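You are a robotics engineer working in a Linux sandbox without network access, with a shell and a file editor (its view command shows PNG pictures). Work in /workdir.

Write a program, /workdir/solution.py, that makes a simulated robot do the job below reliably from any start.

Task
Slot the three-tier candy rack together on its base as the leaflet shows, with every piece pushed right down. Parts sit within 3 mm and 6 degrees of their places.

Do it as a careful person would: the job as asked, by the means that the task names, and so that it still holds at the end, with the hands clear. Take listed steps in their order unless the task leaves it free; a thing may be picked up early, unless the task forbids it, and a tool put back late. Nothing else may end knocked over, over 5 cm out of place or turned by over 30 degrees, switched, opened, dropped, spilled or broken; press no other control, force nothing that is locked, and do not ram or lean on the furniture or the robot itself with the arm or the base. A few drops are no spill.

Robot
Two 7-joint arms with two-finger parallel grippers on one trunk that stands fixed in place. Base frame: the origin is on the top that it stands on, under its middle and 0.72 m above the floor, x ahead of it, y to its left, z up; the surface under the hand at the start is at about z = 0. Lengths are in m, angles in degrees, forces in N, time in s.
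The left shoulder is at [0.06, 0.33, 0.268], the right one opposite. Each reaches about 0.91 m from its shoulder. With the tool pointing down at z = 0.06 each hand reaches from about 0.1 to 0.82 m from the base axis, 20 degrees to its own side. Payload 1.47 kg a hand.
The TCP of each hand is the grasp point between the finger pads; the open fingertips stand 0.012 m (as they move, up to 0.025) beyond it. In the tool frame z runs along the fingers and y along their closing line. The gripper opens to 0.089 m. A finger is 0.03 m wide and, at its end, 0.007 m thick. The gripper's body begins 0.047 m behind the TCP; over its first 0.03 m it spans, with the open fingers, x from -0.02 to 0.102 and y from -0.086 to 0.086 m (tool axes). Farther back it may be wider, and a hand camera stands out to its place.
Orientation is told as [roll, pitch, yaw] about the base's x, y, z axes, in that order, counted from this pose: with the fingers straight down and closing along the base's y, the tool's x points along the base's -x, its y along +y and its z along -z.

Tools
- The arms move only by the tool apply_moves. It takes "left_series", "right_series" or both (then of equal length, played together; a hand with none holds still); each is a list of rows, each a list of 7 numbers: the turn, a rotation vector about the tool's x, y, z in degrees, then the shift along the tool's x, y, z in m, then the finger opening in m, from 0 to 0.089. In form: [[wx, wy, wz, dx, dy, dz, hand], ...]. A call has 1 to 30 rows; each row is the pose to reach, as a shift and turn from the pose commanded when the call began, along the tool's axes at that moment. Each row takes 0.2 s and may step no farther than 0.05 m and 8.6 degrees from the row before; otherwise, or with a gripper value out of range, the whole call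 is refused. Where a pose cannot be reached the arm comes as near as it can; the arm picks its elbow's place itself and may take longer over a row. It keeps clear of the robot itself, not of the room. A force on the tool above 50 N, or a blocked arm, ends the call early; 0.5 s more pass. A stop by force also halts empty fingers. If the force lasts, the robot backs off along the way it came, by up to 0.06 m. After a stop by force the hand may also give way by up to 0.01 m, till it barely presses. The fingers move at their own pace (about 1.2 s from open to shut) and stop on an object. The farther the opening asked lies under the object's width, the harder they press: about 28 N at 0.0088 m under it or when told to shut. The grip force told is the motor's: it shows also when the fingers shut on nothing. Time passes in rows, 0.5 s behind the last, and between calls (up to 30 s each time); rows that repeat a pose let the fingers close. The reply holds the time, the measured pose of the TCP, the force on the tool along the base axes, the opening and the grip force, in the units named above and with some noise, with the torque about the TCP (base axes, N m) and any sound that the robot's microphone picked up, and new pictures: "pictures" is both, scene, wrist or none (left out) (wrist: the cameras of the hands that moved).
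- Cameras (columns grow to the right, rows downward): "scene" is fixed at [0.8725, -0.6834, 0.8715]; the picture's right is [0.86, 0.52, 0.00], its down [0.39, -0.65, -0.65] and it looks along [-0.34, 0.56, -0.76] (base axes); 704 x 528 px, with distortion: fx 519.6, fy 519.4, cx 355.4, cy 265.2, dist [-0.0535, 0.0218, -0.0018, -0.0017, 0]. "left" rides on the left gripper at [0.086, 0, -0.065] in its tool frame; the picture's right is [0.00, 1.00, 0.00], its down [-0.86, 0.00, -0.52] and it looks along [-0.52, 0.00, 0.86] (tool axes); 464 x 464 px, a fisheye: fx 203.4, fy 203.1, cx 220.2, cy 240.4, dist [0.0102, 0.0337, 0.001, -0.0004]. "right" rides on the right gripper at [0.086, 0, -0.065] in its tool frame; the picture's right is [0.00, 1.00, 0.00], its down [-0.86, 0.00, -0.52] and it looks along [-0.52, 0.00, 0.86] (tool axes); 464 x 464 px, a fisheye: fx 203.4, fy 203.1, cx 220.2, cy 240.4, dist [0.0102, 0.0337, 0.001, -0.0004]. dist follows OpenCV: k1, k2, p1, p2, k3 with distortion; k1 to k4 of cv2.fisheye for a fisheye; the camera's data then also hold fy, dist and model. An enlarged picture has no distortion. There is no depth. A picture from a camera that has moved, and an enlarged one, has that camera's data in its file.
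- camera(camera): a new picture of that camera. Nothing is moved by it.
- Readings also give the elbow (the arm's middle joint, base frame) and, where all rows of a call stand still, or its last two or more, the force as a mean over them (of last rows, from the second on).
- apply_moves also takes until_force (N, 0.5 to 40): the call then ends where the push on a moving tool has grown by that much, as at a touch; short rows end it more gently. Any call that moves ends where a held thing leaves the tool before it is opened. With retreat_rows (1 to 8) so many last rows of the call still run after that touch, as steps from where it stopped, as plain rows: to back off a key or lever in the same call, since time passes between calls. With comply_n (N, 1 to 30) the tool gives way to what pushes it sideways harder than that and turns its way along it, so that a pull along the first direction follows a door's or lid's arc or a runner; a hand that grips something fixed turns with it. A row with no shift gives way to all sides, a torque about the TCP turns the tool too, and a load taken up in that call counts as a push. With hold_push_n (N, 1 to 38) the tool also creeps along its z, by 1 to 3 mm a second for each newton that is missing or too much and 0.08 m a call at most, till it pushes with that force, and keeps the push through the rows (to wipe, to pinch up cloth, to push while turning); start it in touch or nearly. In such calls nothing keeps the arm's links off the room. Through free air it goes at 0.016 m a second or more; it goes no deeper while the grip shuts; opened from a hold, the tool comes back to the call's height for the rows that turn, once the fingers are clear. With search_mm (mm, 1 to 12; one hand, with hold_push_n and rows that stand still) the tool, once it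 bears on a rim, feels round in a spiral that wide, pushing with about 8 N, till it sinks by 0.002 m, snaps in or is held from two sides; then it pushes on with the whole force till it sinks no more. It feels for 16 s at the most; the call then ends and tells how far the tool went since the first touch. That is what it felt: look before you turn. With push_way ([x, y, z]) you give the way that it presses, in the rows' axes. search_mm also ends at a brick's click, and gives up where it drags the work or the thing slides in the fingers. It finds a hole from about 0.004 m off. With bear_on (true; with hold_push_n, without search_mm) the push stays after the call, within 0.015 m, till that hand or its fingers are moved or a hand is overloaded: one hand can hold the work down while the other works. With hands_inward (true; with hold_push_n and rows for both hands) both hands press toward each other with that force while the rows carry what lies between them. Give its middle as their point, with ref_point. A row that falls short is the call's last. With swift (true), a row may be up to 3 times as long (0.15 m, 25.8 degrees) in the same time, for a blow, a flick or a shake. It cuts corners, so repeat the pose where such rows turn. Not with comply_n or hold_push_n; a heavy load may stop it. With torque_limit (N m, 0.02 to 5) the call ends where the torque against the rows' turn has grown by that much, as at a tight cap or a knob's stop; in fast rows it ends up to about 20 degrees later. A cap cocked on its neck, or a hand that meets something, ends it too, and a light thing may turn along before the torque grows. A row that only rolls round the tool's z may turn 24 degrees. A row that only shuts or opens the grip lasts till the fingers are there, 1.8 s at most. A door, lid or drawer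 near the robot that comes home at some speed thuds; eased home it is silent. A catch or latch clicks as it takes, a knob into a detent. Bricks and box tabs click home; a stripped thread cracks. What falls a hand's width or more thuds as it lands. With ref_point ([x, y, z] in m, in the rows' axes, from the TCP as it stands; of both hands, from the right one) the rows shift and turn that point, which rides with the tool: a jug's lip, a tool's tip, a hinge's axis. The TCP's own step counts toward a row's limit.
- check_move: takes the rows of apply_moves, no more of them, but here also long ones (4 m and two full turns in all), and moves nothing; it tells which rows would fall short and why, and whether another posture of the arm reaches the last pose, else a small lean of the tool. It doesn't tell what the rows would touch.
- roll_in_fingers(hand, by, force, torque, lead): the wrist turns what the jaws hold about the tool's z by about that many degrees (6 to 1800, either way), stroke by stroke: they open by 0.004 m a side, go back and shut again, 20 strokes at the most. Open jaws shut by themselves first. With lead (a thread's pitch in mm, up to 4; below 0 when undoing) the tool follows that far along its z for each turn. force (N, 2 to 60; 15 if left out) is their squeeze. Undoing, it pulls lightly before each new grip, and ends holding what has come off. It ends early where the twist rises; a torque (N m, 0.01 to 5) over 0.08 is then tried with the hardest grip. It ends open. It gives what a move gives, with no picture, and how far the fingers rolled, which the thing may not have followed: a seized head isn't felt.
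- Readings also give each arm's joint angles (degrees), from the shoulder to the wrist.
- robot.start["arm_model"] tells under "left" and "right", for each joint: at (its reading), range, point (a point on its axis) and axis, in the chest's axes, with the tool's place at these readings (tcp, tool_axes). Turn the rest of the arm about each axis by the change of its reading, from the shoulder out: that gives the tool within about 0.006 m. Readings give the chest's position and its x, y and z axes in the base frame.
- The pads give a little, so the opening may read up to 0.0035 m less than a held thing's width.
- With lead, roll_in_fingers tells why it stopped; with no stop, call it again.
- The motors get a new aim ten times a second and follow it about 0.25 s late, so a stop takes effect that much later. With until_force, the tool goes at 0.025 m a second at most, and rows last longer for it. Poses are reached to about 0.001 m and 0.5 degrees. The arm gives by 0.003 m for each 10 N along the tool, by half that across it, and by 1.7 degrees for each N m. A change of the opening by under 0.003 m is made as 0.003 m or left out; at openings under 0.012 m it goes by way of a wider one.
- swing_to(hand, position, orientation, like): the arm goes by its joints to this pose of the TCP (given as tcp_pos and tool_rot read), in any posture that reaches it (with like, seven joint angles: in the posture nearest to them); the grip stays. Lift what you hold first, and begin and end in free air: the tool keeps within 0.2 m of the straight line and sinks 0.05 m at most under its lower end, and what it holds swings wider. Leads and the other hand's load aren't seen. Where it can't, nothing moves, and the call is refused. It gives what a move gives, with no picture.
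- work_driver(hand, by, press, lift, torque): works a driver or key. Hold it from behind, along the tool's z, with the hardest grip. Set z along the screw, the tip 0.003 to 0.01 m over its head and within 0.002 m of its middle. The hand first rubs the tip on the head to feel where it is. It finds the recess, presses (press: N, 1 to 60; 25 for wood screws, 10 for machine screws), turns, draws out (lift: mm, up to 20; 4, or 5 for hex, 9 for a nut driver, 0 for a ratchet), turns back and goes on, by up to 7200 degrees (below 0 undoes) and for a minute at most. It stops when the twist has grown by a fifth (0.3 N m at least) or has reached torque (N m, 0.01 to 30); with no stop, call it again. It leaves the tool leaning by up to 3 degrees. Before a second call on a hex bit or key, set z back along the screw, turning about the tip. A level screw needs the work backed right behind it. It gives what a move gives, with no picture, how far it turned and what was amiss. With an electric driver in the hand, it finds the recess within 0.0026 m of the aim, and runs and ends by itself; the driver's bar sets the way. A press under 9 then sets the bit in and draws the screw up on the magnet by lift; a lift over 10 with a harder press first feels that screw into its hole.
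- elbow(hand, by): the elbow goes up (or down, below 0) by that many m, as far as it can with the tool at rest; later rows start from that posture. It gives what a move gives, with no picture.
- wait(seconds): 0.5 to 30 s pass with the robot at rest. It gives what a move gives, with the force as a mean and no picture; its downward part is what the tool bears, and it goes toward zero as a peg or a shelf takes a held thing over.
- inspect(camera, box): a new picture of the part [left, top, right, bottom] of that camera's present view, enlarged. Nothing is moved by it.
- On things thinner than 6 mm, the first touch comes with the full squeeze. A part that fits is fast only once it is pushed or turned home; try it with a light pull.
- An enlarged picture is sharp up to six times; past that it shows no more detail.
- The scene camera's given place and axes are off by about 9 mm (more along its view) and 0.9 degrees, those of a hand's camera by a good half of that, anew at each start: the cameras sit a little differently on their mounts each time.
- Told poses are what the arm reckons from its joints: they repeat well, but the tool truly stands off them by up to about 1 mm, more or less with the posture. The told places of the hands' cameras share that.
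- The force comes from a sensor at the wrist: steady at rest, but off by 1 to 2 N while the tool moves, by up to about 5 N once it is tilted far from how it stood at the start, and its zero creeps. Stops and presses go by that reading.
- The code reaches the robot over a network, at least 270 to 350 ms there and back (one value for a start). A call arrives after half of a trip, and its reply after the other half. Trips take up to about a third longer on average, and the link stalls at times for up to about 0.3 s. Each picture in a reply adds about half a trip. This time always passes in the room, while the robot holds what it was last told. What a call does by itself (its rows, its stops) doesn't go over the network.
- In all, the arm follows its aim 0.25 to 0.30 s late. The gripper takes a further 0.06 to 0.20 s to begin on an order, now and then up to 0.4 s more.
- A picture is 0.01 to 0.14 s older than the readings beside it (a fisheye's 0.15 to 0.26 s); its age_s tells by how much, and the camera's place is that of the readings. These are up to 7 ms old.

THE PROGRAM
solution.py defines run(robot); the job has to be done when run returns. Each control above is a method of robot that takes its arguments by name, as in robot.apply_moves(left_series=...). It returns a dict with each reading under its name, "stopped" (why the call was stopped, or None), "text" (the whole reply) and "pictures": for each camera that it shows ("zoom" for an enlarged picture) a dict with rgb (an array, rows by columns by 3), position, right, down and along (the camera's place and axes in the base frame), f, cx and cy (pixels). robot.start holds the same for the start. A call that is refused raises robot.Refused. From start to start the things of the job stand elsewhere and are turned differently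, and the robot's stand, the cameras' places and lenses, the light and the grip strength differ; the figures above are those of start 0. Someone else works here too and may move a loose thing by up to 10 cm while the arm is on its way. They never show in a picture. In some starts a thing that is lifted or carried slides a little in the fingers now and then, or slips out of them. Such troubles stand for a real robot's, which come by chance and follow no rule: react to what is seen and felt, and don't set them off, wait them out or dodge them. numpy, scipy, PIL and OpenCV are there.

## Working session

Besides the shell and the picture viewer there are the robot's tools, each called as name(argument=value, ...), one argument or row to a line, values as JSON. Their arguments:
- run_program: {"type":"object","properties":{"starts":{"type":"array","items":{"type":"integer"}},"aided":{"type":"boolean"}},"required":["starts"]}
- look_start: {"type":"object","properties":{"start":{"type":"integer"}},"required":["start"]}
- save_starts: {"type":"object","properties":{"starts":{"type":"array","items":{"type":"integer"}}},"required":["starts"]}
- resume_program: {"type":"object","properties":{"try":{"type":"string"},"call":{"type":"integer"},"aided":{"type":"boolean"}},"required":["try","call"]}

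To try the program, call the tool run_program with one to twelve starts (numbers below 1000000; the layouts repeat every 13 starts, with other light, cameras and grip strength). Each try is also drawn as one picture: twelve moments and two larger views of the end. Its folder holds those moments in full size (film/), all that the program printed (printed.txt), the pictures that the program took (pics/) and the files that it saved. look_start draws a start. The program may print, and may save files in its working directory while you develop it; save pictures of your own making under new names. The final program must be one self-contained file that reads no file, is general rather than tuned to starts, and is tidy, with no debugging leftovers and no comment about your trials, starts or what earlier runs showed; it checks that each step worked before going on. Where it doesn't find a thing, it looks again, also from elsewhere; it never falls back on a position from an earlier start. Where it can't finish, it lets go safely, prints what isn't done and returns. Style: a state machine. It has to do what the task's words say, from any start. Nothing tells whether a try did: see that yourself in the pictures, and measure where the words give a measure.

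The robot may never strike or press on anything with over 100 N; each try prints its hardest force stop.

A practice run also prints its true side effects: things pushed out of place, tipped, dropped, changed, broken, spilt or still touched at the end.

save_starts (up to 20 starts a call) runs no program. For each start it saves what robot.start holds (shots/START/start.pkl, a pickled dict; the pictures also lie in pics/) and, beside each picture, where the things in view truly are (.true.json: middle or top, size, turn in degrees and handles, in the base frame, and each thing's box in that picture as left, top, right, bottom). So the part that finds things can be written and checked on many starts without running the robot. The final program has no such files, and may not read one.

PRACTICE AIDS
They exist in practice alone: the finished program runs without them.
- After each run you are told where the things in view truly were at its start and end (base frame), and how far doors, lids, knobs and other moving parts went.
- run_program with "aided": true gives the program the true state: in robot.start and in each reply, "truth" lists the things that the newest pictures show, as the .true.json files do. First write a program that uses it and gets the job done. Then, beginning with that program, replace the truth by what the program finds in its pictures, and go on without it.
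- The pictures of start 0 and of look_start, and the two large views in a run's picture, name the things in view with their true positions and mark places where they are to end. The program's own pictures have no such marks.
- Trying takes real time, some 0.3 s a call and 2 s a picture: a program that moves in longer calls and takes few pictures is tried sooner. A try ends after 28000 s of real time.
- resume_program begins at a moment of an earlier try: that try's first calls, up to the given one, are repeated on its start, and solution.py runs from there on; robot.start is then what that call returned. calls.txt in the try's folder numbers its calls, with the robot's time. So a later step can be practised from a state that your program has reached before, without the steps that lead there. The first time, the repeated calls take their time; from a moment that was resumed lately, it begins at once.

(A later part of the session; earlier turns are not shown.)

```bash
cd /workdir/dev; cat p2_vision.py
```

```text
# ---------------------------------------------------------------- pictures and outline fitting

DARK_LEVEL = 0.03


class View:
    """One picture with its lens; `told` is the camera's pose as the robot reckons it."""

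    def __init__(self, picture):
        self.data = picture
        self.image = cv2.GaussianBlur((picture["rgb"].astype(np.float32) / 255) ** 2, (0, 0), 0.6)
        self.told = np.eye(4)
        axes = np.array([picture["right"], picture["down"], picture["along"]]).T
        self.told[:3, :3] = Rotation.from_matrix(axes).as_matrix()
        self.told[:3, 3] = picture["position"]
        self.pose = self.told
        self.hiders = []
        self.slopes = {}

    def project(self, points):
        """Pixels of points that are given in the camera's frame."""
        data = self.data
        x, y, z = np.moveaxis(points, -1, 0)
        if data.get("model") == "fisheye":
            k = data["dist"]
            radius = np.hypot(x, y) + 1e-12
            angle = np.minimum(np.arctan2(radius, z), 1.6)
            a2 = angle * angle
            scale = angle * (1 + a2 * (k[0] + a2 * (k[1] + a2 * (k[2] + a2 * k[3])))) / radius
            x, y = x * scale, y * scale
        else:
            z = np.maximum(z, 1e-4)
            x, y = np.clip(x / z, -3, 3), np.clip(y / z, -3, 3)
            if data.get("model") == "radial":
                k = data["dist"]
                r2 = x * x + y * y
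                gain = 1 + r2 * (k[0] + r2 * (k[1] + r2 * k[4]))
                x, y = (x * gain + 2 * k[2] * x * y + k[3] * (r2 + 2 * x * x),
                        y * gain + k[2] * (r2 + 2 * y * y) + 2 * k[3] * x * y)
        return np.stack([data["f"] * x + data["cx"], data.get("fy", data["f"]) * y + data["cy"]], -1)

    def inside(self, pixels, margin=4):
        height, width = self.image.shape[:2]
        x, y = np.moveaxis(pixels, -1, 0)
        good = (x > margin) & (y > margin) & (x < width - 1 - margin) & (y < height - 1 - margin)
        if self.data.get("model") == "fisheye":
            good &= np.hypot(x - self.data["cx"], y - self.data["cy"]) < 0.515 * width - margin
        return good

    def sample(self, pixels, image=None):
        image = self.image if image is None else image
        flat = np.asarray(pixels, np.float32).reshape(-1, 2)
        padded = np.resize(flat, (-(-len(flat) // 1024) * 1024, 2)).reshape(-1, 1024, 2)
        values = cv2.remap(image, padded, None, cv2.INTER_LINEAR, borderMode=cv2.BORDER_REPLICATE)
        return values.reshape(padded.size // 2, -1)[:len(flat)].reshape(*pixels.shape[:-1], -1)

    def slope_field(self, blur):
        """The colour gradient's structure tensor (xx, xy, yy), spread over `blur` pixels."""
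        if blur not in self.slopes:
            level = np.log(self.image + DARK_LEVEL) / 2
            gx = cv2.Sobel(level, cv2.CV_32F, 1, 0, scale=1 / 8)
            gy = cv2.Sobel(level, cv2.CV_32F, 0, 1, scale=1 / 8)
            tensor = np.dstack([(gx * gx).mean(2), (gx * gy).mean(2), (gy * gy).mean(2)])
            strength = tensor[..., :1] + tensor[..., 2:]
            self.slopes[blur] = cv2.GaussianBlur(tensor / (strength + 0.03 ** 2), (0, 0), blur)
        return self.slopes[blur]


def hidden(eye, points, hiders, slack=0.3 * MM):
    """Which points lie behind one of the hiders, a list of (pose, boxes), as seen from the eye."""
    blocked = np.zeros(len(points), bool)
    for pose, boxes in hiders:
        back = inverse(pose)
        origin = carry(back, eye)
        rays = carry(back, points) - origin
        rays[np.abs(rays) < 1e-9] = 1e-9
        a = (boxes[:, None, 0] + slack - origin) / rays
        b = (boxes[:, None, 1] - slack - origin) / rays
        enter, leave = np.minimum(a, b).max(2), np.maximum(a, b).min(2)
        blocked |= ((enter < leave) & (leave > 0) & (enter < 0.995)).any(0)
    return blocked


class Sighting:
    """The edge points of a shape that one view should show, and where the picture really has them.

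    `place(x)` gives the shape's pose in the camera's frame for the unknowns x.
    """

    def __init__(self, view, shape, place, others=()):
        self.view, self.shape, self.place = view, shape, place
        to_camera = inverse(view.pose)
        self.hiders = [(to_camera @ pose, boxes) for pose, boxes in list(others) + view.hiders]

    def choose(self, x):
        shape, view, pose = self.shape, self.view, self.place(x)
        points = carry(pose, shape.points)
        rays = points / np.linalg.norm(points, axis=1)[:, None]
        facing_a = -np.sum(rays * (shape.normal_a @ pose[:3, :3].T), 1)
        facing_b = -np.sum(rays * (shape.normal_b @ pose[:3, :3].T), 1)
        pixels = view.project(points)
        along = view.project(points + MM * shape.ways @ pose[:3, :3].T) - pixels
        scale = np.linalg.norm(along, axis=1)
        good = np.where(shape.rounded, facing_a * facing_b < 0, np.maximum(facing_a, facing_b) > 0.12)
        good &= view.inside(pixels) & (scale > 0.2) & (points[:, 2] > 0.005)
        index = np.flatnonzero(good)
        index = index[~hidden(np.zeros(3), points[index], self.hiders + [(pose, shape.boxes)])]
        self.index, self.points, self.pixels = index, shape.points[index], pixels[index]
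        self.along = along[index] / scale[index, None]
        self.across = self.along[:, ::-1] * [1, -1]
        dark = view.project(points[index] + MM * shape.dark[index] @ pose[:3, :3].T) - self.pixels
        self.darker = np.sign(np.round(np.sum(dark * self.across, 1), 6))
        self.share = np.clip(scale[index] * 1.5, 0.3, 1)

    def search(self, reach):
        """Find the edge nearest to each point, up to `reach` pixels across it."""
        count = len(self.points)
        self.weight, self.target = np.zeros(count), self.pixels
        if not count:
            return
        steps = np.arange(-reach - 1.5, reach + 1.51, 0.5)
        line = self.pixels[:, None] + steps[:, None] * self.across[:, None]
        profile = sum(self.view.sample(line + s * self.along[:, None]) for s in (-1, 0, 1)) / 3
        slope = profile[:, 2:] - profile[:, :-2]
        strength = np.where(self.darker[:, None] != 0, np.maximum(-self.darker[:, None] * slope.mean(2), 0),
                            np.sqrt((slope ** 2).mean(2)))
        before, middle, after = strength[:, :-2], strength[:, 1:-1], strength[:, 2:]
        offsets = steps[2:-2]
        contrast = middle / (profile[:, 2:-2].mean(2) + DARK_LEVEL) / 2
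        merit = np.where((middle >= before) & (middle > after), np.sqrt(contrast), 0) * np.exp(-(offsets / reach) ** 2)
        rows, best = np.arange(count), merit.argmax(1)
        a, b, c = before[rows, best], middle[rows, best], after[rows, best]
        offset = offsets[best] + 0.25 * np.clip((c - a) / np.maximum(2 * b - a - c, 1e-9), -1, 1)
        self.target = self.pixels + offset[:, None] * self.across
        self.weight = (merit[rows, best] > 0) * np.clip((contrast[rows, best] - 0.008) / 0.04, 0, 1) * self.share

    def misses(self, x):
        return np.sum((self.view.project(carry(self.place(x), self.points)) - self.target) * self.across, 1)

    def confirmed(self, x):
        return (self.weight > 0.15 * self.share) & (np.abs(self.misses(x)) < 0.8)

    def support(self, x):
        """The part of the expected outline that the picture confirms."""
        return float(self.confirmed(x) @ self.share / max(self.share.sum(), 1e-9))

    def scores(self, candidates, blur):
        """How well the picture's edges agree with the outline for each candidate of the unknowns."""
        if not len(self.points):
            return np.zeros(len(candidates))
        pick = slice(None, None, 1 + len(self.points) * len(candidates) // 500000)
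        poses = np.array([self.place(x) for x in candidates])
        pixels = self.view.project(self.points[pick] @ poses[:, :3, :3].transpose(0, 2, 1) + poses[:, None, :3, 3])
        xx, xy, yy = np.moveaxis(self.view.sample(pixels, self.view.slope_field(blur)), -1, 0)
        nx, ny = self.across[pick].T
        agree = (xx - yy) * (nx * nx - ny * ny) + 4 * xy * nx * ny
        return (agree * self.view.inside(pixels)) @ self.share[pick] * len(self.points) / len(nx)


def fit(sightings, x, spread, reaches=(4, 2.5, 1.5, 1.5), prior=None):
    """Adjust the unknowns until the outlines lie on the picture's edges; returns them and their errors.

    `spread` tells how far each unknown may plausibly be from `prior`; those with none stay as they are.
    """
    x, spread = np.array(x, float), np.array(spread, float)
    prior = x.copy() if prior is None else np.array(prior, float)
    free = np.flatnonzero(spread > 0)
    for reach in reaches:
        for sighting in sightings:
            sighting.choose(x)
            sighting.search(reach)
        trust = np.concatenate([s.weight for s in sightings])
        for _ in range(3):
            misses = np.concatenate([s.misses(x) for s in sightings])
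            slopes = np.array([np.concatenate([s.misses(x + 0.01 * np.eye(len(x))[i]) for s in sightings]) - misses
                               for i in free]).T / 0.01
            weight = trust / (1 + (misses / (0.25 * reach)) ** 2) ** 2 / 0.7 ** 2
            normal = slopes.T @ (slopes * weight[:, None]) + np.diag(spread[free] ** -2)
            x[free] -= np.linalg.solve(normal, slopes.T @ (weight * misses) + (x - prior)[free] / spread[free] ** 2)
    errors = np.zeros(len(x))
    errors[free] = np.sqrt(np.diag(np.linalg.inv(normal)))
    return x, errors


def grid(x, spans):
    """All combinations of steps round x; `spans` maps an unknown's index to (range, step)."""
    axes = [np.arange(-round(span / step), round(span / step) + 1) * step for span, step in spans.values()]
    candidates = np.tile(np.array(x, float), (int(np.prod([len(a) for a in axes])), 1))
    candidates[:, list(spans)] += np.stack(np.meshgrid(*axes, indexing="ij"), -1).reshape(len(candidates), -1)
    return candidates


def best_on_grid(sightings, x, spans, blur):
    candidates = grid(x, spans)
    total = np.zeros(len(candidates))
    for sighting in sightings:
        sighting.choose(x)
        total += sighting.scores(candidates, blur)
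    return candidates[total.argmax()]


def support(sightings, x):
    sizes = [s.share.sum() for s in sightings]
    return float(np.dot(sizes, [s.support(x) for s in sightings]) / max(sum(sizes), 1e-9))


def plan_view(view, centre, half, cell):
    """Edge fields of the picture as laid onto the level plane through `centre`: two for lines, two for slopes."""
    steps = np.arange(-half, half + 1) * cell
    plane = np.dstack([*np.meshgrid(steps, steps), np.zeros((len(steps), len(steps)))]) + centre
    points = carry(inverse(view.pose), plane)
    pixels = view.project(points)
    seen = cv2.erode((view.inside(pixels) & (points[..., 2] > 0)).astype(np.uint8), np.ones((3, 3)))
    level = np.log(view.sample(pixels) + DARK_LEVEL) / 2
    gx, gy = (cv2.Sobel(level, cv2.CV_32F, *order, scale=1 / 8) for order in ((1, 0), (0, 1)))
    xx, xy, yy = (gx * gx).mean(2), (gx * gy).mean(2), (gy * gy).mean(2)
    power = xx + yy + 0.015 ** 2
    root = np.sqrt(xx + yy + 0.06 ** 2)
    return [field * seen for field in ((xx - yy) / power, 2 * xy / power, gx.mean(2) / root, gy.mean(2) / root)]


def scan(view, shape, pose, reach, turns, count=4, cell=2 * MM):
    """The likeliest poses of a shape that has been shifted by up to `reach` and turned by one of `turns`."""
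    rotation, centre = pose[:3, :3], pose[:3, 3]
    upward = np.maximum(shape.normal_a @ rotation[2], shape.normal_b @ rotation[2]) > 0.95
    keep = upward & (np.abs(shape.ways @ rotation[2]) < 0.2)
    points, ways, dark = (v[keep] @ rotation.T for v in (shape.points, shape.ways, shape.dark))
    radius = int(np.hypot(points[:, 0], points[:, 1]).max() / cell) + 3
    half = int(reach / cell) + radius
    levels = np.round(points[:, 2] / (4 * MM))
    fields = {level: plan_view(view, centre + EZ * points[levels == level, 2].mean(), half, cell)
              for level in np.unique(levels)}
    peaks = []
    for turn in turns:
        spin = frame(yaw=turn)[:3, :3]
        column, row = np.round((points @ spin.T)[:, :2] / cell).astype(int).T + radius
        (wx, wy), (dx, dy) = (ways @ spin.T).T[:2], (dark @ spin.T).T[:2]
        plain = ~dark.any(1)
        weights = [plain * (wy * wy - wx * wx), plain * -2 * wx * wy, -2 * dx, -2 * dy]
        total = 0
        for level, level_fields in fields.items():
            for field, weight in zip(level_fields, weights):
                kernel = np.zeros((2 * radius + 1, 2 * radius + 1), np.float32)
                np.add.at(kernel, (row, column), weight * (levels == level))
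                if kernel.any():
                    total = total + cv2.filter2D(field, -1, kernel)[radius:-radius, radius:-radius]
        total = cv2.GaussianBlur(total, (0, 0), 0.8)
        rows, columns = np.nonzero(total == cv2.dilate(total, np.ones((11, 11))))
        for i in np.argsort(-total[rows, columns])[:count]:
            peaks.append((total[rows[i], columns[i]], turn, (np.array([columns[i], rows[i]]) - half + radius) * cell))
    best = []
    for _, turn, shift in sorted(peaks, key=lambda peak: -peak[0]):
        if all(np.linalg.norm(shift - other) > 0.02 or abs(wrap(turn - other_turn)) > 15 for other_turn, other in best):
            best.append((turn, shift))
    return [frame(centre + [*shift, 0], turn) @ frame(-centre) @ pose for turn, shift in best[:count]]


class Match:
    """A shape fitted to some views, starting from a pose.

    `spread` is in mm and degrees along the shape's own axes; `spans` asks for a grid search beforehand.
    """

    def __init__(self, views, shape, pose, spread, others=(), spans=None, reaches=(4, 2.5, 1.5, 1.5)):
        self.sightings = [Sighting(view, shape, lambda x, view=view: inverse(view.pose) @ pose @ nudge(x), others)
                          for view in views]
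        start = best_on_grid(self.sightings, np.zeros(6), spans, 1.0) if spans else np.zeros(6)
        self.change, self.errors = fit(self.sightings, start, spread, reaches)
        self.shape, self.pose = shape, pose @ nudge(self.change)
        self.seen = max(len(s.points) for s in self.sightings) / len(shape.points)
        self.support = support(self.sightings, self.change)
        confirmed = np.concatenate([s.confirmed(self.change)[s.darker != 0] for s in self.sightings])
        self.slots = confirmed.mean() if len(confirmed) else 0.0
```

```bash
cd /workdir/dev; cat p3_arm.py
```

```text
# ---------------------------------------------------------------- the arms

class Trouble(Exception):
    """Something that the present step cannot put right."""


class Kinematics:
    """One arm's chain, to choose postures with the elbow up and the joints well inside their ranges."""

    FREE_JOINTS = [0, 1, 3, 4, 5, 6]

    def __init__(self, start, hand):
        model = start["arm_model"][hand]
        chest = np.eye(4)
        chest[:3, :3], chest[:3, 3] = np.transpose(start["chest axes"]), start["chest position"]
        self.zero = np.array(model["at"], float)
        self.points = carry(chest, model["point"])
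        self.axes = np.array([unit(chest[:3, :3] @ axis) for axis in model["axis"]])
        self.tip = frame(carry(chest, model["tcp"]))
        self.tip[:3, :3] = Rotation.from_matrix(chest[:3, :3] @ np.transpose(model["tool_axes"])).as_matrix()
        self.shoulder = self.points[0]
        self.sense = np.sign(self.axes[0, 2])

    def forward(self, joints):
        pose, points, axes = np.eye(4), [], []
        for point, axis, angle in zip(self.points, self.axes, joints - self.zero):
            points.append(carry(pose, point))
            axes.append(pose[:3, :3] @ axis)
            pose = pose @ frame(point) @ nudge([0, 0, 0, *axis * angle]) @ frame(-point)
        return pose @ self.tip, np.array(points), np.array(axes)

    def bearing(self, position):
        return np.degrees(np.arctan2(*(position - self.shoulder)[1::-1]))

    def solve(self, target, near=None):
        """Joint angles for a tool pose, continuing from `near` if given; None if it is out of reach."""
        bearing = self.bearing(target[:3, 3])
        joints = np.array([self.sense * bearing, 10, 0, 110, 0, 60, wrap(self.sense * (bearing - heading(target)))]
                          if near is None else near, float)
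        for _ in range(40):
            pose, points, axes = self.forward(joints)
            miss = np.r_[target[:3, 3] - pose[:3, 3], 0.3 * Rotation.from_matrix(target[:3, :3] @ pose[:3, :3].T).as_rotvec()]
            if np.linalg.norm(miss) < 1e-4:
                return joints if near is not None else wrap(joints)
            slopes = np.vstack([np.cross(axes, pose[:3, 3] - points).T, 0.3 * axes.T])[:, self.FREE_JOINTS]
            step = np.linalg.solve(slopes.T @ slopes + 1e-5 * np.eye(6), slopes.T @ miss)
            joints[self.FREE_JOINTS] += np.degrees(step * min(1, 0.4 / np.abs(step).max()))
        return None

    def strain(self, poses):
        """How awkward a run of tool poses is; infinite where the arm cannot follow it."""
        joints, worst = None, 0.0
        for pose in poses:
            joints = self.solve(pose, joints)
            if joints is None or not 30 < joints[3] < 174 or abs(joints[6]) > 165 or abs(joints[4]) > 150:
                return np.inf
            excess = np.array([abs(joints[6]) - 135, joints[3] - 155, 55 - joints[3]])
            worst = max(worst, np.sum(np.maximum(excess / 10, 0) ** 2))
        return worst


def between(a, b, part):
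    """The pose that lies this part of the way from a to b."""
    return a @ nudge(part * as_nudge(inverse(a) @ b))


class Arm:
    """One arm: its readings, the pose last commanded (`aim`) and its camera's calibration."""

    def __init__(self, robot, hand):
        self.robot, self.hand = robot, hand
        self.chain = Kinematics(robot.start, hand)
        self.read(robot.start)
        self.aim, self.opening = self.pose, min(self.gap, 0.089)
        self.mount = CAMERA_MOUNT
        self.jig = None
        self.parked = False

    def read(self, reply):
        roll, pitch, yaw = reply[self.hand + "_tool_rot"]
        self.pose = frame(reply[self.hand + "_tcp_pos"], yaw, pitch, roll) @ POINTING_DOWN
        self.force = np.array(reply[self.hand + "_force"])
        self.gap, self.squeeze = reply[self.hand + "_finger_gap"], reply[self.hand + "_gripper_force"]
        self.stopped = reply.get("stopped")
        self.reply = reply

    def move(self, *legs, opening=None, look=False, **guards):
        """Go through legs of (pose, metres a row). With `look`, come to rest and return the camera's view."""
        self.parked = False
        self.opening = self.opening if opening is None else opening
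        poses = [self.aim]
        for pose, step in legs:
            start, change = poses[-1], as_nudge(inverse(poses[-1]) @ pose)
            count = int(np.ceil(max(np.linalg.norm(change[:3]) * MM / step, np.linalg.norm(change[3:]) / 8, 0.01)))
            poses += [between(start, pose, (k + 1) / count) for k in range(count)]
        poses = poses[1:] + poses[-1:] * (2 * look if legs else 1)
        while poses:
            part, poses = poses[:30], poses[30:]
            changes = [as_nudge(inverse(self.aim) @ pose) for pose in part]
            rows = [[*map(float, c[3:]), *map(float, c[:3] * MM), float(self.opening)] for c in changes]
            self.read(self.robot.apply_moves(**{self.hand + "_series": rows}, **guards,
                                             pictures="wrist" if look and not poses else "none"))
            miss = as_nudge(inverse(part[-1]) @ self.pose)
            astray = np.linalg.norm(miss[:3]) > 8 or np.linalg.norm(miss[3:]) > 4
            self.aim = self.pose if self.stopped or astray or "comply_n" in guards else part[-1]
            if self.stopped:
                return self.move(look=True) if look else None
            if astray and not guards:
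                raise Trouble(f"the {self.hand} arm cannot follow its path")
        return self.view(self.reply["pictures"][self.hand]) if look else None

    def swing(self, pose):
        """Go to a pose by the joints, into a posture with the elbow up."""
        joints = self.chain.solve(pose)
        if joints is None:
            raise Trouble(f"a pose is out of the {self.hand} arm's reach")
        angles = Rotation.from_matrix((pose @ POINTING_DOWN)[:3, :3]).as_euler("xyz", degrees=True)
        self.parked = False
        self.read(self.robot.swing_to(hand=self.hand, position=pose[:3, 3].tolist(),
                                      orientation=angles.tolist(), like=joints.tolist()))
        self.aim = self.pose if self.stopped else pose
        if self.stopped:
            raise Trouble(f"the {self.hand} arm met something on its way")

    def rise(self, height):
        if self.aim[2, 3] < height - 0.005:
            self.move((self.within_reach(moved(self.aim, z=height - self.aim[2, 3])), 0.045))

    def within_reach(self, pose):
        """The pose, drawn towards the shoulder as far as the arm needs."""
        inward = unit((self.chain.shoulder - pose[:3, 3]) * [1, 1, 0])
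        for distance in np.arange(0, 0.2, 0.01):
            candidate = moved(pose, *inward * distance)
            joints = self.chain.solve(candidate)
            if joints is not None and joints[3] > 38:
                return candidate
        return pose

    def view(self, picture):
        """The hand camera's picture, placed by the tool's pose and the calibrated mount."""
        view = View(picture)
        view.tool = view.told @ inverse(CAMERA_MOUNT)
        view.tool[:3, 3] = self.pose[:3, 3]
        view.pose = view.tool @ self.mount
        view.hiders = [(view.tool, gripper_boxes(self.gap))]
        return view

    def zoom(self, view, points):
        """An enlarged picture round some points, taken from where `view` was taken."""
        pixels = view.project(carry(inverse(view.pose), points))
        size = view.image.shape[0]
        half = np.clip(np.ptp(pixels, axis=0).max() / 2 + 8, size / 12, size / 2)
        middle = np.clip((pixels.min(0) + pixels.max(0)) / 2, half, size - half)
        reply = self.robot.inspect(camera=self.hand, box=[int(v) for v in (*middle - half, *middle + half)])
        close = View(reply["pictures"]["zoom"])
        turn = inverse(view.told) @ close.told
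        turn[:3, 3] = 0
        close.pose, close.tool, close.hiders = view.pose @ turn, view.tool, view.hiders
        return close
```

```bash
cd /workdir/dev; cat p4_job.py
```

```text
# ---------------------------------------------------------------- the kit on its jig

def spot(x, y, z, yaw=0.0):
    """A pose in the jig's frame from millimetres."""
    return frame(np.array([x, y, z]) * MM, yaw)


class Kind:
    """How one kind of piece is stored, gripped and entered. Lengths are in mm."""

    def __init__(self, stock, width, opening, grip_height, entry, details=(), tilts=(0,), reversible=True):
        self.stock = stock
        self.width, self.opening = width * MM, opening * MM
        self.entry, self.details, self.reversible = entry * MM, details, reversible
        self.grips = [(tool(np.array([-1.2 * tilt * way, 0, grip_height + 0.2 * tilt]) * MM, yaw, tilt), tilt / 10)
                      for yaw, way in ((180, 1), (0, -1))[:1 + reversible] for tilt in tilts]


class Piece:
    """A piece of the rack: where it belongs and where it was last seen, both in the jig's frame."""

    def __init__(self, name, kind, shape, goal, passes=None):
        self.name, self.kind, self.shape, self.goal, self.passes = name, kind, shape, goal, passes
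        self.pose = None
        self.done = False
        self.tries = 0


def kit():
    """The pieces in the leaflet's order, and the places where the jig keeps them."""
    sides = Kind([spot(x, -300, -1, -90) for x in (-130, -78)], 9, 25, 84, FOOT_DEPTH,
                 [[(108, 0, 24), (47, 0, 74)]], reversible=False)
    shelves = Kind([spot(x, 300, 4, 90) for x in (-49, 36, 121)], 55, 70, 5, TAB_HEIGHT, tilts=(0, 10, 20))
    lips = Kind([spot(x, -300, -15, 90) for x in (130, 78, 26)], 6, 22, 85, NOTCH_DEPTH,
                [[(120, 0, 75), (70, 0, 75)], [(-120, 0, 75), (-40, 0, 75)]])
    header = Kind([spot(-26, -300, -15, 90)], 6, 22, 108, NOTCH_DEPTH,
                  [[(110, 0, 112), (70, 0, 112)], [(-120, 0, 112), (-40, 0, 112)]])
    dividers = Kind([spot(-130, 208 + 46 * k, -5) for k in range(5)], 6, 22, 30, DIVIDER_TAB,
                    [[(26, 0, 20), (-26, 0, 26)]])
    tops = [z + SHELF_THICKNESS for z in TIER_Z]
    pieces = [Piece(name, sides, SIDE, spot(0, y, 0)) for name, y in (("left side", SIDE_Y), ("right side", -SIDE_Y))]
    pieces += [Piece(f"shelf {k + 1}", shelves, shape, spot(TIER_X[k], 0, tops[k], 90))
               for k, shape in enumerate((SHELF, SHELF, TOP_SHELF))]
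    pieces += [Piece(f"lip {k + 1}", lips, LIP, spot(NOTCH_X[k], 0, NOTCH_Z[k] - NOTCH_DEPTH, 90), (tops[k], 1))
               for k in range(3)]
    pieces += [Piece("header", header, HEADER, spot(NOTCH_X[3], 0, NOTCH_Z[3] - NOTCH_DEPTH, 90), (tops[2], -1))]
    lanes = [(0, -LANE_Y), (0, LANE_Y), (1, -LANE_Y), (1, LANE_Y), (2, 0)]
    pieces += [Piece(f"divider {k + 1}", dividers, DIVIDER, spot(TIER_X[tier], y, tops[tier]))
               for k, (tier, y) in enumerate(lanes)]
    for kind in (sides, shelves, lips, header, dividers):
        for piece, pose in zip([p for p in pieces if p.kind is kind], kind.stock):
            piece.pose = pose
    return pieces


# ---------------------------------------------------------------- the job

HALF_TURN = frame(yaw=180)
TRAVEL_HEIGHT = 0.28
PARK_HEIGHT = 0.36
LOOK_RISE = 0.07
STANDING = (3, 3, 1, 0.5, 0.5, 2)


def top_of(shape, pose):
    return carry(pose, shape.points)[:, 2].max()


def bottom_of(shape, pose):
    return carry(pose, shape.boxes.reshape(-1, 3))[:, 2].min() - 3 * MM


class Job:
    """The state machine: each state does one step, checks it and returns the state to go on with."""

    def __init__(self, robot):
        self.robot = robot
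        self.arms = [Arm(robot, hand) for hand in ("right", "left")]
        self.pieces = kit()
        self.jig = None
        self.piece = self.arm = self.grip = self.hold = None

    def run(self):
        state = self.survey
        while state is not None:
            try:
                state = state()
            except (Trouble, self.robot.Refused) as trouble:
                print(f"Stopped: {trouble}")
                state = self.give_up if state not in (self.give_up, self.finish) else None
        missing = [piece.name for piece in self.pieces if not piece.done]
        print("Not done: " + ", ".join(missing) if missing else "The rack is assembled.")

    # ------------------------------------------------------------ helpers

    def park(self, arm):
        if not arm.parked:
            side = np.sign(arm.chain.shoulder[1])
            bearing = 35 * side
            arm.rise(PARK_HEIGHT)
            place = carry(frame(arm.chain.shoulder * [1, 1, 0], bearing), (0.38, 0, PARK_HEIGHT))
            arm.swing(tool(place, bearing + 180))
            arm.parked = True

    def take_over(self, arm):
        """Make this the working arm, with the other one out of its way."""
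        for other in self.arms:
            if other is not arm:
                self.park(other)
        self.arm = arm

    def others(self, piece):
        """The pieces that can hide this one from the working arm's camera."""
        jig = self.arm.jig
        return [(jig, BASE.boxes)] + [(jig @ p.pose, p.shape.boxes) for p in self.pieces if p is not piece]

    def match(self, views, pose, spread=STANDING, **options):
        """Fit the present piece to views of the working arm, from a pose in the jig's frame."""
        found = Match(views, self.piece.shape, self.arm.jig @ pose, spread, self.others(self.piece), **options)
        found.spot = inverse(self.arm.jig) @ found.pose
        return found

    def carry_height(self, piece, hold):
        """The tool's height at which the held piece clears everything between it and its place."""
        start, end = piece.pose[:2, 3], piece.goal[:2, 3]
        way = start + np.linspace(0, 1, 20)[:, None] * (end - start)
        near = [p for p in self.pieces if p is not piece and np.linalg.norm(way - p.pose[:2, 3], axis=1).min() < 0.25]
        top = max([0.03] + [top_of(p.shape, p.pose) for p in near])
        return top + 0.02 + (piece.goal @ inverse(hold))[2, 3] - bottom_of(piece.shape, piece.goal)

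    def plan(self, piece):
        """Choose the arm, the grip and the way round that strain the joints least."""
        options = []
        goals = (piece.goal, piece.goal @ HALF_TURN)[:1 + piece.kind.reversible]
        for arm, goal, (grip, cost) in itertools.product(self.arms, goals, piece.kind.grips):
            turn = abs(wrap(heading(goal) - heading(piece.pose)))
            camera_backwards = (goal @ grip)[0, 0] < -0.5
            if camera_backwards:
                continue
            start, end = (arm.jig @ pose @ grip for pose in (piece.pose, goal))
            high = moved(end, z=0.1)
            cost += arm.chain.strain([moved(start, z=LOOK_RISE), start, between(start, high, 0.5), high, end])
            cost += 8 * np.linalg.norm((start[:3, 3] - arm.chain.shoulder)[:2]) + turn / 90 + 0.5 * (arm is not self.arm)
            options.append((cost + 0.1 * (grip is not self.grip), arm, grip, goal))
        cost, arm, self.grip, piece.goal = min(options, key=lambda option: option[0])
        if cost == np.inf:
            raise Trouble(f"the {piece.name} is out of reach")
        return arm

    def holding(self):
        return abs(self.arm.gap - self.piece.kind.width) < 0.0035 and self.arm.squeeze > 8

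    def close_views(self, view):
        """The view together with enlargements of the held piece's telling details."""
        pose = view.tool @ self.hold
        facing = np.sign(self.hold[0, 0])
        return [view] + [self.arm.zoom(view, carry(pose, np.array(points) * [facing, 1, 1] * MM))
                         for points in self.piece.kind.details]

    def measure_hold(self, view):
        """Measure how the piece sits in the fingers."""
        views = self.close_views(view)
        flat = self.piece.shape in (SIDE, SHELF, TOP_SHELF)
        spread = (3, 1, 3, 0.2, 2, 0.5) if flat else (0, 1, 0, 0.1, 0, 0.5)
        found = Match(views, self.piece.shape, view.tool @ self.hold, spread)
        self.hold = inverse(view.tool) @ found.pose
        return found

    def tool_for(self, x=0.0, z=0.0):
        """The tool's pose that holds the piece this far from its place."""
        return self.arm.jig @ moved(self.piece.goal, x=x, z=z) @ inverse(self.hold)

    def lift_above_seat(self):
        return (self.arm.pose @ self.hold)[2, 3] - (self.arm.jig @ self.piece.goal)[2, 3]

    def retry(self, state, reason):
        self.piece.tries += 1
        print(f"{self.piece.name}: {reason}")
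        if self.piece.tries > 8:
            raise Trouble(f"the {self.piece.name} would not go into place")
        return state

    # ------------------------------------------------------------ states

    def survey(self):
        """Find the base, first in the pictures at hand and then from above the table."""
        pictures = self.robot.start["pictures"]
        views = [arm.view(pictures[arm.hand]) for arm in self.arms] + [View(pictures["scene"])]
        lookouts = [(arm, x) for x in (0.35, 0.5) for arm in self.arms]
        while views or lookouts:
            if views:
                view = views.pop(0)
            else:
                arm, x = lookouts.pop(0)
                self.take_over(arm)
                arm.rise(PARK_HEIGHT)
                arm.swing(tool((x, arm.chain.shoulder[1] / 3, PARK_HEIGHT), 180))
                view = arm.move(look=True)
            guesses = scan(view, BASE, frame((0.5, 0, 0.03)), 0.4, range(0, 360, 4), cell=3 * MM)
            best = max((Match([view], BASE, pose, (10, 10, 15, 1, 1, 3)) for pose in guesses),
                       key=lambda found: found.support + found.slots)
            if best.support > 0.87 and best.slots > 0.87 and best.seen > 0.8:
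                self.jig = frame(best.pose[:3, 3], heading(best.pose))
                return self.calibrate
        raise Trouble("the base is not to be seen")

    def calibrate(self):
        """Look at the bare base from five poses to learn one hand camera's mount and the base's exact pose."""
        arm = next(arm for arm in self.arms if arm.jig is None)
        self.take_over(arm)
        centre = frame(self.jig[:3, 3], arm.chain.bearing(self.jig[:3, 3]))
        poses = [arm.within_reach(centre @ tool(position, 180 + turn, tilt)) for position, turn, tilt in (
            ((-0.04, -0.15, 0.24), -45, 0), ((0, 0, 0.14), -90, 0), ((-0.09, 0, 0.14), 0, 20),
            ((0, 0, 0.14), 90, 0), ((-0.04, 0.15, 0.24), 45, 0))]
        arm.rise(PARK_HEIGHT)
        arm.swing(moved(poses[0], z=0.03))
        views = [arm.move((pose, 0.04), opening=0.025, look=True) for pose in poses]
        guesses = scan(views[1], BASE, self.jig, 0.05, [*range(-4, 5, 2), *range(176, 185, 2)], count=2)
        results = []
        for guess in guesses:
            sightings = [Sighting(view, BASE, lambda x, view=view, guess=guess:
                                  inverse(view.tool @ CAMERA_MOUNT @ nudge(x[:6])) @ guess @ nudge(x[6:]))
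                         for view in views]
            x = np.zeros(12)
            for sighting in sightings[1:4]:
                single = Match([sighting.view], BASE, guess, (10, 10, 15, 0.5, 0.5, 2),
                               spans={0: (21, 3), 1: (21, 3), 2: (20, 5)})
                sighting.start = single.pose
            x = self.first_guess(sightings[1:4], guess)
            x, _ = fit(sightings, x, (6, 6, 6, 0.7, 0.7, 0.7, 15, 15, 20, 0.1, 0.1, 3), (6, 4, 2.5, 1.5, 1.5), np.zeros(12))
            results.append((support(sightings, x), guess, x))
        quality, guess, x = max(results, key=lambda result: result[0])
        if quality < 0.85:
            raise Trouble("the base cannot be measured")
        arm.mount = CAMERA_MOUNT @ nudge(x[:6])
        self.jig = arm.jig = guess @ nudge(x[6:])
        return self.choose if all(arm.jig is not None for arm in self.arms) else self.calibrate

    @staticmethod
    def first_guess(sightings, guess):
        """The mount's and the base's shifts that explain where the base appears in single views."""
        slopes = np.vstack([np.hstack([-s.view.pose[:3, :3], guess[:3, :3]]) for s in sightings])
        seen = np.concatenate([s.start[:3, 3] - guess[:3, 3] for s in sightings]) / MM
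        shifts = np.linalg.solve(slopes.T @ slopes + np.diag([0.1] * 3 + [0.001] * 3), slopes.T @ seen)
        turn = np.mean([wrap(heading(s.start) - heading(guess)) for s in sightings])
        return np.r_[shifts[:3], 0, 0, 0, shifts[3:], 0, 0, turn]

    def choose(self):
        self.piece = next((piece for piece in self.pieces if not piece.done), None)
        return self.find if self.piece else self.finish

    def find(self):
        """Look down on where the piece should be and pick it out among those of its kind."""
        piece = self.piece
        self.take_over(self.plan(piece))
        arm = self.arm
        above = arm.jig @ piece.pose @ self.grip
        arm.rise(TRAVEL_HEIGHT)
        arm.swing(arm.within_reach(moved(above, z=TRAVEL_HEIGHT - above[2, 3])))
        self.overview = arm.move(opening=piece.kind.opening, look=True)
        for twin in [p for p in self.pieces if p.kind is piece.kind and not p.done]:
            piece.pose, twin.pose = twin.pose, piece.pose
            found = self.match([self.overview], piece.pose)
            if self.convincing(found):
                piece.pose = found.spot
                return self.approach
            piece.pose, twin.pose = twin.pose, piece.pose
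        return self.retry(self.find, "not seen")

    def convincing(self, found):
        if found.shape in (SHELF, TOP_SHELF):
            return found.support > 0.75 and found.slots > 0.85
        return found.support > 0.5

    def approach(self):
        """Come close above the piece and measure it again."""
        piece, arm = self.piece, self.arm
        if self.plan(piece) is not arm:
            return self.find
        above = moved(arm.jig @ piece.pose @ self.grip, z=LOOK_RISE)
        if abs(wrap(heading(above) - heading(arm.aim))) > 60:
            return self.find
        level = arm.within_reach(moved(above, z=arm.aim[2, 3] - above[2, 3]))
        view = arm.move((level, 0.04), (above, 0.04), look=True)
        found = self.match([view], piece.pose, (3, 3, 0.5, 0.2, 0.2, 2))
        if not self.convincing(found):
            return self.retry(self.find, "not where it was")
        piece.pose = frame(found.spot[:3, 3], heading(found.spot))
        return self.grasp

    def grasp(self):
        """Lower the open fingers round the piece, shut them and check that they hold it."""
        piece, arm = self.piece, self.arm
        target = arm.jig @ piece.pose @ self.grip
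        above = moved(target, z=LOOK_RISE)
        arm.move((moved(target, z=0.05), 0.01), (target, 0.005), until_force=7)
        if arm.stopped:
            arm.move((moved(arm.aim, z=above[2, 3] - arm.aim[2, 3]), 0.02))
            return self.retry(self.find, "the fingers met something")
        view = arm.move(opening=max(0.0, piece.kind.width - 0.015), look=True)
        if not self.holding():
            arm.move(opening=piece.kind.opening)
            arm.move((above, 0.02))
            return self.retry(self.find, "the fingers missed it")
        self.hold = inverse(view.tool) @ arm.jig @ piece.pose
        self.measure_hold(view)
        return self.transport

    def transport(self):
        """Lift the piece out and carry it over its place."""
        piece, arm = self.piece, self.arm
        height = self.carry_height(piece, self.hold) + arm.jig[2, 3]
        out = moved(arm.aim, z=0.04)
        up = arm.within_reach(moved(arm.aim, z=height - arm.aim[2, 3]))
        over = moved(self.tool_for(), z=height - self.tool_for()[2, 3])
        view = arm.move((out, 0.013), (up, 0.03), (up, 0.03), (over, 0.035), look=True)
        if not self.holding():
            raise Trouble(f"the {piece.name} slipped out of the fingers")
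        self.measure_hold(view)
        return self.align

    def align(self):
        """Hold the piece just above its slots and measure it there until it is in line."""
        piece, arm = self.piece, self.arm
        aside, lift = 0.0, piece.kind.entry
        if piece.passes:
            aside, lift = 2 * MM * piece.passes[1], piece.passes[0] * MM - piece.goal[2, 3]
        for _ in range(4):
            hover = self.tool_for(aside, lift + 0.01)
            level = moved(hover, z=max(0.0, arm.aim[2, 3] - hover[2, 3]))
            view = arm.move((level, 0.01), (between(level, hover, 0.8), 0.025), (hover, 0.01), look=True)
            if not self.holding():
                raise Trouble(f"the {piece.name} slipped out of the fingers")
            self.measure_hold(view)
            error = as_nudge(inverse(hover) @ self.tool_for(aside, lift + 0.01))
            if np.abs(error).max() < 1.5:
                break
        return self.insert

    def insert(self):
        """Lower the piece into its slots, giving way sideways, until it stands on its seat."""
        piece, arm = self.piece, self.arm
        aside, lift = 0.0, piece.kind.entry
        if piece.passes:
            aside, lift = 2 * MM * piece.passes[1], piece.passes[0] * MM - piece.goal[2, 3] - 0.004
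            arm.move((self.tool_for(aside, lift + 0.012), 0.004), (self.tool_for(aside, lift), 0.004), until_force=6)
            aside = -0.3 * MM * piece.passes[1]
        else:
            lift += 0.006
        if not arm.stopped:
            arm.move((self.tool_for(aside, lift), 0.004))
            arm.move((self.tool_for(aside, -0.005), 0.0022), until_force=10, comply_n=1.5)
        lift = self.lift_above_seat()
        if lift > 0.0025:
            arm.move((moved(arm.aim, z=0.01), 0.005))
            return self.retry(self.align, f"it stops {lift / MM:.0f} mm above its seat")
        return self.release

    def release(self):
        """Let go, draw back and check in the picture that the piece sits in its place."""
        piece, arm = self.piece, self.arm
        arm.move(opening=piece.kind.width + 0.012)
        arm.aim = arm.pose
        view = arm.move((moved(arm.aim, z=0.03), 0.015), (moved(arm.aim, z=LOOK_RISE), 0.03), look=True)
        found = self.match([view], piece.goal, (3, 3, 3, 1, 1, 1))
        piece.pose, piece.done = piece.goal, True
        return self.choose

    def give_up(self):
        return self.finish

    def finish(self):
        for arm in self.arms:
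            self.park(arm)


def run(robot):
    Job(robot).run()
```

```bash
cd /workdir/dev; cat dbg_run.py; cat dbg.py
```

```text
# ======== debugging wrapper (not part of the final program)
import pickle, time, traceback, sys
np.set_printoptions(precision=1,suppress=True,linewidth=200)
class Proxy:
    def __init__(s,robot):
        s._r=robot; s.Refused=robot.Refused; s.log=[]; s.truth=robot.start.get('truth'); s.clock=0; s.tag=''
        s.start={k:v for k,v in robot.start.items() if k!='truth'}; s.log.append(('start','',{},dict(robot.start)))
    def __getattr__(s,name):
        f=getattr(s._r,name)
        def call(**kw):
            rep=f(**kw); s.log.append((name,s.tag,kw,dict(rep))); s.truth=rep.get('truth',s.truth); s.clock=rep.get('clock',s.clock)
            odd=[l for l in rep['text'].split('\n') if any(w in l for w in('sound','heard','out of reach','thud','microphone','left the tool'))]
            if odd: note('   TEXT',len(s.log)-1,s.tag,odd[0][:150],loud=True)
            if HOOK[0]: HOOK[0]()
            return {k:v for k,v in rep.items() if k!='truth'}
        return call
NOTES=[]; HOOK=[None]
def note(*a,loud=False):
    t=' '.join(str(x) for x in a); NOTES.append(t)
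    if loud: print(t)
def true_jig(truth):
    b=[t for t in truth if t['name']=='candy rack base'][0]; psi=round((b['yaw']-90)/45)*45
    return frame((0.535,-0.055,0.029)) if psi==0 else frame((0.4812,0.0066,0.029),psi)
TNAME={'side':'side','two-slot shelf':'shelf','one-slot shelf':'shelf','lip':'lip','header':'header','divider':'divider'}
def centre_of(shape): return np.array({'side':(0,0,55),'lip':(0,0,37.5),'header':(0,0,56),'divider':(0,0,9)}.get(shape.name,(0,0,-4.5)))*MM
def run(robot):
    px=Proxy(robot); job=Job(px); T=true_jig(px.truth) if px.truth else None; states=[]; known=[dict(t) for t in px.truth or []]; last=[None]
    def nearest(shape,pose):
        c=carry(pose,centre_of(shape)); ts=[t for t in px.truth or [] if TNAME[shape.name] in t['name']]
        if not ts: return None,None
        t=min(ts,key=lambda t:np.linalg.norm(np.array(t['centre'])-c)); return t,(np.array(t['centre'])-c)
    def hook():
        if not px.truth: return
        p=job.piece; st=px.tag.split(' ')[0]; hold=getattr(job,'hold',None)
        if p is not None and hold is not None and st in('transport','align','insert'):
            rep=px.log[-1][3]; h=job.arm.hand
            if h+'_tcp_pos' in rep:
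                tl=toolpose(rep,h); t,d=nearest(p.shape,tl@hold)
                if t:
                    cur=np.r_[carry(inverse(tl),t['centre'])/MM,t['tilt']]
                    if last[0] is not None and last[0][0] is p and (np.abs(cur-last[0][1])[:3].max()>1.7 or abs(cur[3]-last[0][1][3])>1.5): note('   SLIP',len(px.log)-1,px.tag,px.clock,last[0][1],'->',cur,'gap',rep[h+'_finger_gap'],loud=True); last[0]=(p,cur)
                    if last[0] is None or last[0][0] is not p: last[0]=(p,cur)
        elif st in('find','approach','calibrate','survey'):
            last[0]=None
            for t in px.truth:
                ks=[k for k in known if k['name']==t['name']]; d=min([np.linalg.norm(np.array(k['centre'])-t['centre']) for k in ks] or [0])
                done=any(q.done and TNAME[q.shape.name] in t['name'] and np.linalg.norm(carry(T@q.goal,centre_of(q.shape))-t['centre'])<0.0025 for q in job.pieces)
                if d>0.003 and not done: note('   MOVED',len(px.log)-1,px.tag,px.clock,t['name'],'to jig',carry(inverse(T),t['centre'])/MM,round(t['yaw']-heading(T)),t['tilt'],'by',round(d*1000),loud=True)
                if d>0.003 or not ks: known.append(dict(t))
    HOOK[0]=hook
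    def toolpose(r,h):
        a=r[h+'_tool_rot']; return frame(r[h+'_tcp_pos'],a[2],a[1],a[0])@POINTING_DOWN
    def wrapstate(name):
        f=getattr(job,name)
        def g():
            px.tag=name+' '+(job.piece.name if job.piece else ''); n0=len(px.log); t0=time.process_time()
            try: return f()
            finally:
                p,a=job.piece,job.arm; hold=getattr(job,'hold',None); msg=''
                if a is not None and a.jig is not None:
                    if name=='calibrate': msg='%s mount %s'%(a.hand,as_nudge(inverse(CAMERA_MOUNT)@a.mount).round(2).tolist())+(' jig err %s'%as_nudge(inverse(T)@a.jig).round(2).tolist() if T is not None else '')
                    elif p is not None and name in('find','approach'): msg='%s %s %.1f'%(a.hand[0],p.pose[:3,3]/MM,heading(p.pose))
                    elif p is not None and hold is not None and name in('grasp','transport','align','insert'):
                        msg='hold %s'%as_nudge(job.grip@hold)+' at %s F %s'%(as_nudge(inverse(a.jig@p.goal)@a.pose@hold),a.force)
                        t,d=nearest(p.shape,a.pose@hold)
                        if t: msg+=' true-est %s tilt %s'%((a.jig@p.goal)[:3,:3].T@d/MM,t['tilt'])
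                    elif p is not None and name=='release' and T is not None:
                        t,d=nearest(p.shape,T@p.goal)
                        if t: msg='true err %s tilt %s'%(T[:3,:3].T@d/MM,t['tilt'])
                note(n0,px.tag,px.clock,msg,'cpu %.1f'%(time.process_time()-t0))
                states.append(dict(name=name,n0=n0,n1=len(px.log),piece=job.pieces.index(p) if p else None,hand=a.hand if a else None,hold=hold,grip=getattr(job,'grip',None),
                    poses=[q.pose for q in job.pieces],goals=[q.goal for q in job.pieces],done=[q.done for q in job.pieces],cal={x.hand:(x.mount,x.jig) for x in job.arms}))
        setattr(job,name,g)
    for n in STATES:
        if hasattr(job,n): wrapstate(n)
    M0=Match.__init__
    def minit(s,*a,**k):
        M0(s,*a,**k)
        if px.tag.split(' ')[0] not in('survey','calibrate','search'): note('      match',s.shape.name,s.change,'err',s.errors,'sup %.2f slots %.2f seen %.2f'%(s.support,s.slots,s.seen))
    Match.__init__=minit
    try: job.run()
    except Exception: traceback.print_exc(file=sys.stdout)
    finally:
        Match.__init__=M0
        pickle.dump((px.log,states),open('log.pkl','wb')); open('notes.txt','w').write('\n'.join(NOTES)+'\n')
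STATES='survey calibrate choose find search approach grasp transport align insert release check press regrip inspect give_up finish'.split()
import pickle, glob, sys, time
from PIL import Image, ImageDraw
np.set_printoptions(precision=2,suppress=True,linewidth=170)
def mont(ims,cols,out='/tmp/m.png'):
    ims=[i if isinstance(i,Image.Image) else Image.fromarray(i) for i in ims]
    w=max(i.width for i in ims); h=max(i.height for i in ims)
    W=Image.new('RGB',(w*cols,h*((len(ims)+cols-1)//cols)))
    for j,i in enumerate(ims): W.paste(i,(w*(j%cols),h*(j//cols)))
    W.save(out)
def draw(ss,x,k=2,crop=None,text=''):
    v=ss[0].view
    im=Image.fromarray(cv2.resize(v.data['rgb'],None,fx=k,fy=k,interpolation=cv2.INTER_CUBIC)); d=ImageDraw.Draw(im)
    for s in ss:
        if s.view is not v: continue
        s.choose(x); s.search(1.5)
        if not len(s.points): continue
        ok=(s.weight>0.15*s.share)&(np.abs(s.misses(x))<0.8)
        for p,o in zip((s.pixels+.5)*k-.5,ok): d.rectangle([p[0]-.4,p[1]-.4,p[0]+.6,p[1]+.6],fill=(0,255,255) if o else (255,0,0))
    if crop: im=im.crop([c*k for c in crop])
    ImageDraw.Draw(im).text((3,3),text,fill='yellow')
    return im
def toolpose(r,h):
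    a=r[h+'_tool_rot']; return tool(r[h+'_tcp_pos'],0)*1 if 0 else frame(r[h+'_tcp_pos'],a[2],a[1],a[0])@POINTING_DOWN
def load8(path='../runs/008_start0/log.pkl'):
    L=pickle.load(open(path,'rb')); out=[]; st={}
    for t,r in L:
        st.update({k:v for k,v in r.items() if k!='pictures'})
        if r.get('pictures'):
            h,p=list(r['pictures'].items())[0]; v=View(p); v.tag=t; v.hand=h; v.tool=toolpose(st,h); v.gap=st[h+'_finger_gap']; v.hiders=[(v.tool,gripper_boxes(v.gap))]; v.truth=st.get('truth'); out.append(v)
    return out
MOUNT=np.eye(4); _a=np.radians(31.2)
MOUNT[:3,:3]=np.array([[0,1,0],[-np.cos(_a),0,-np.sin(_a)],[-np.sin(_a),0,np.cos(_a)]]).T; MOUNT[:3,3]=(0.086,0,-0.065)
def P(u,v,z,yaw): return frame((u*MM,v*MM,z*MM),yaw)
def load8c():
    V=load8(); cal=pickle.load(open('cal8.pkl','rb')); J0=frame((0.535,-0.055,0.029))
    for v in V:
        x,off=cal[v.hand]; v.told[:3,3]-=off; v.pose=v.told@nudge(x[:6]); v.J=J0@nudge(x[6:]); v.tool=v.told@inverse(MOUNT); v.hiders=[(v.tool,gripper_boxes(v.gap))]
    return V
```

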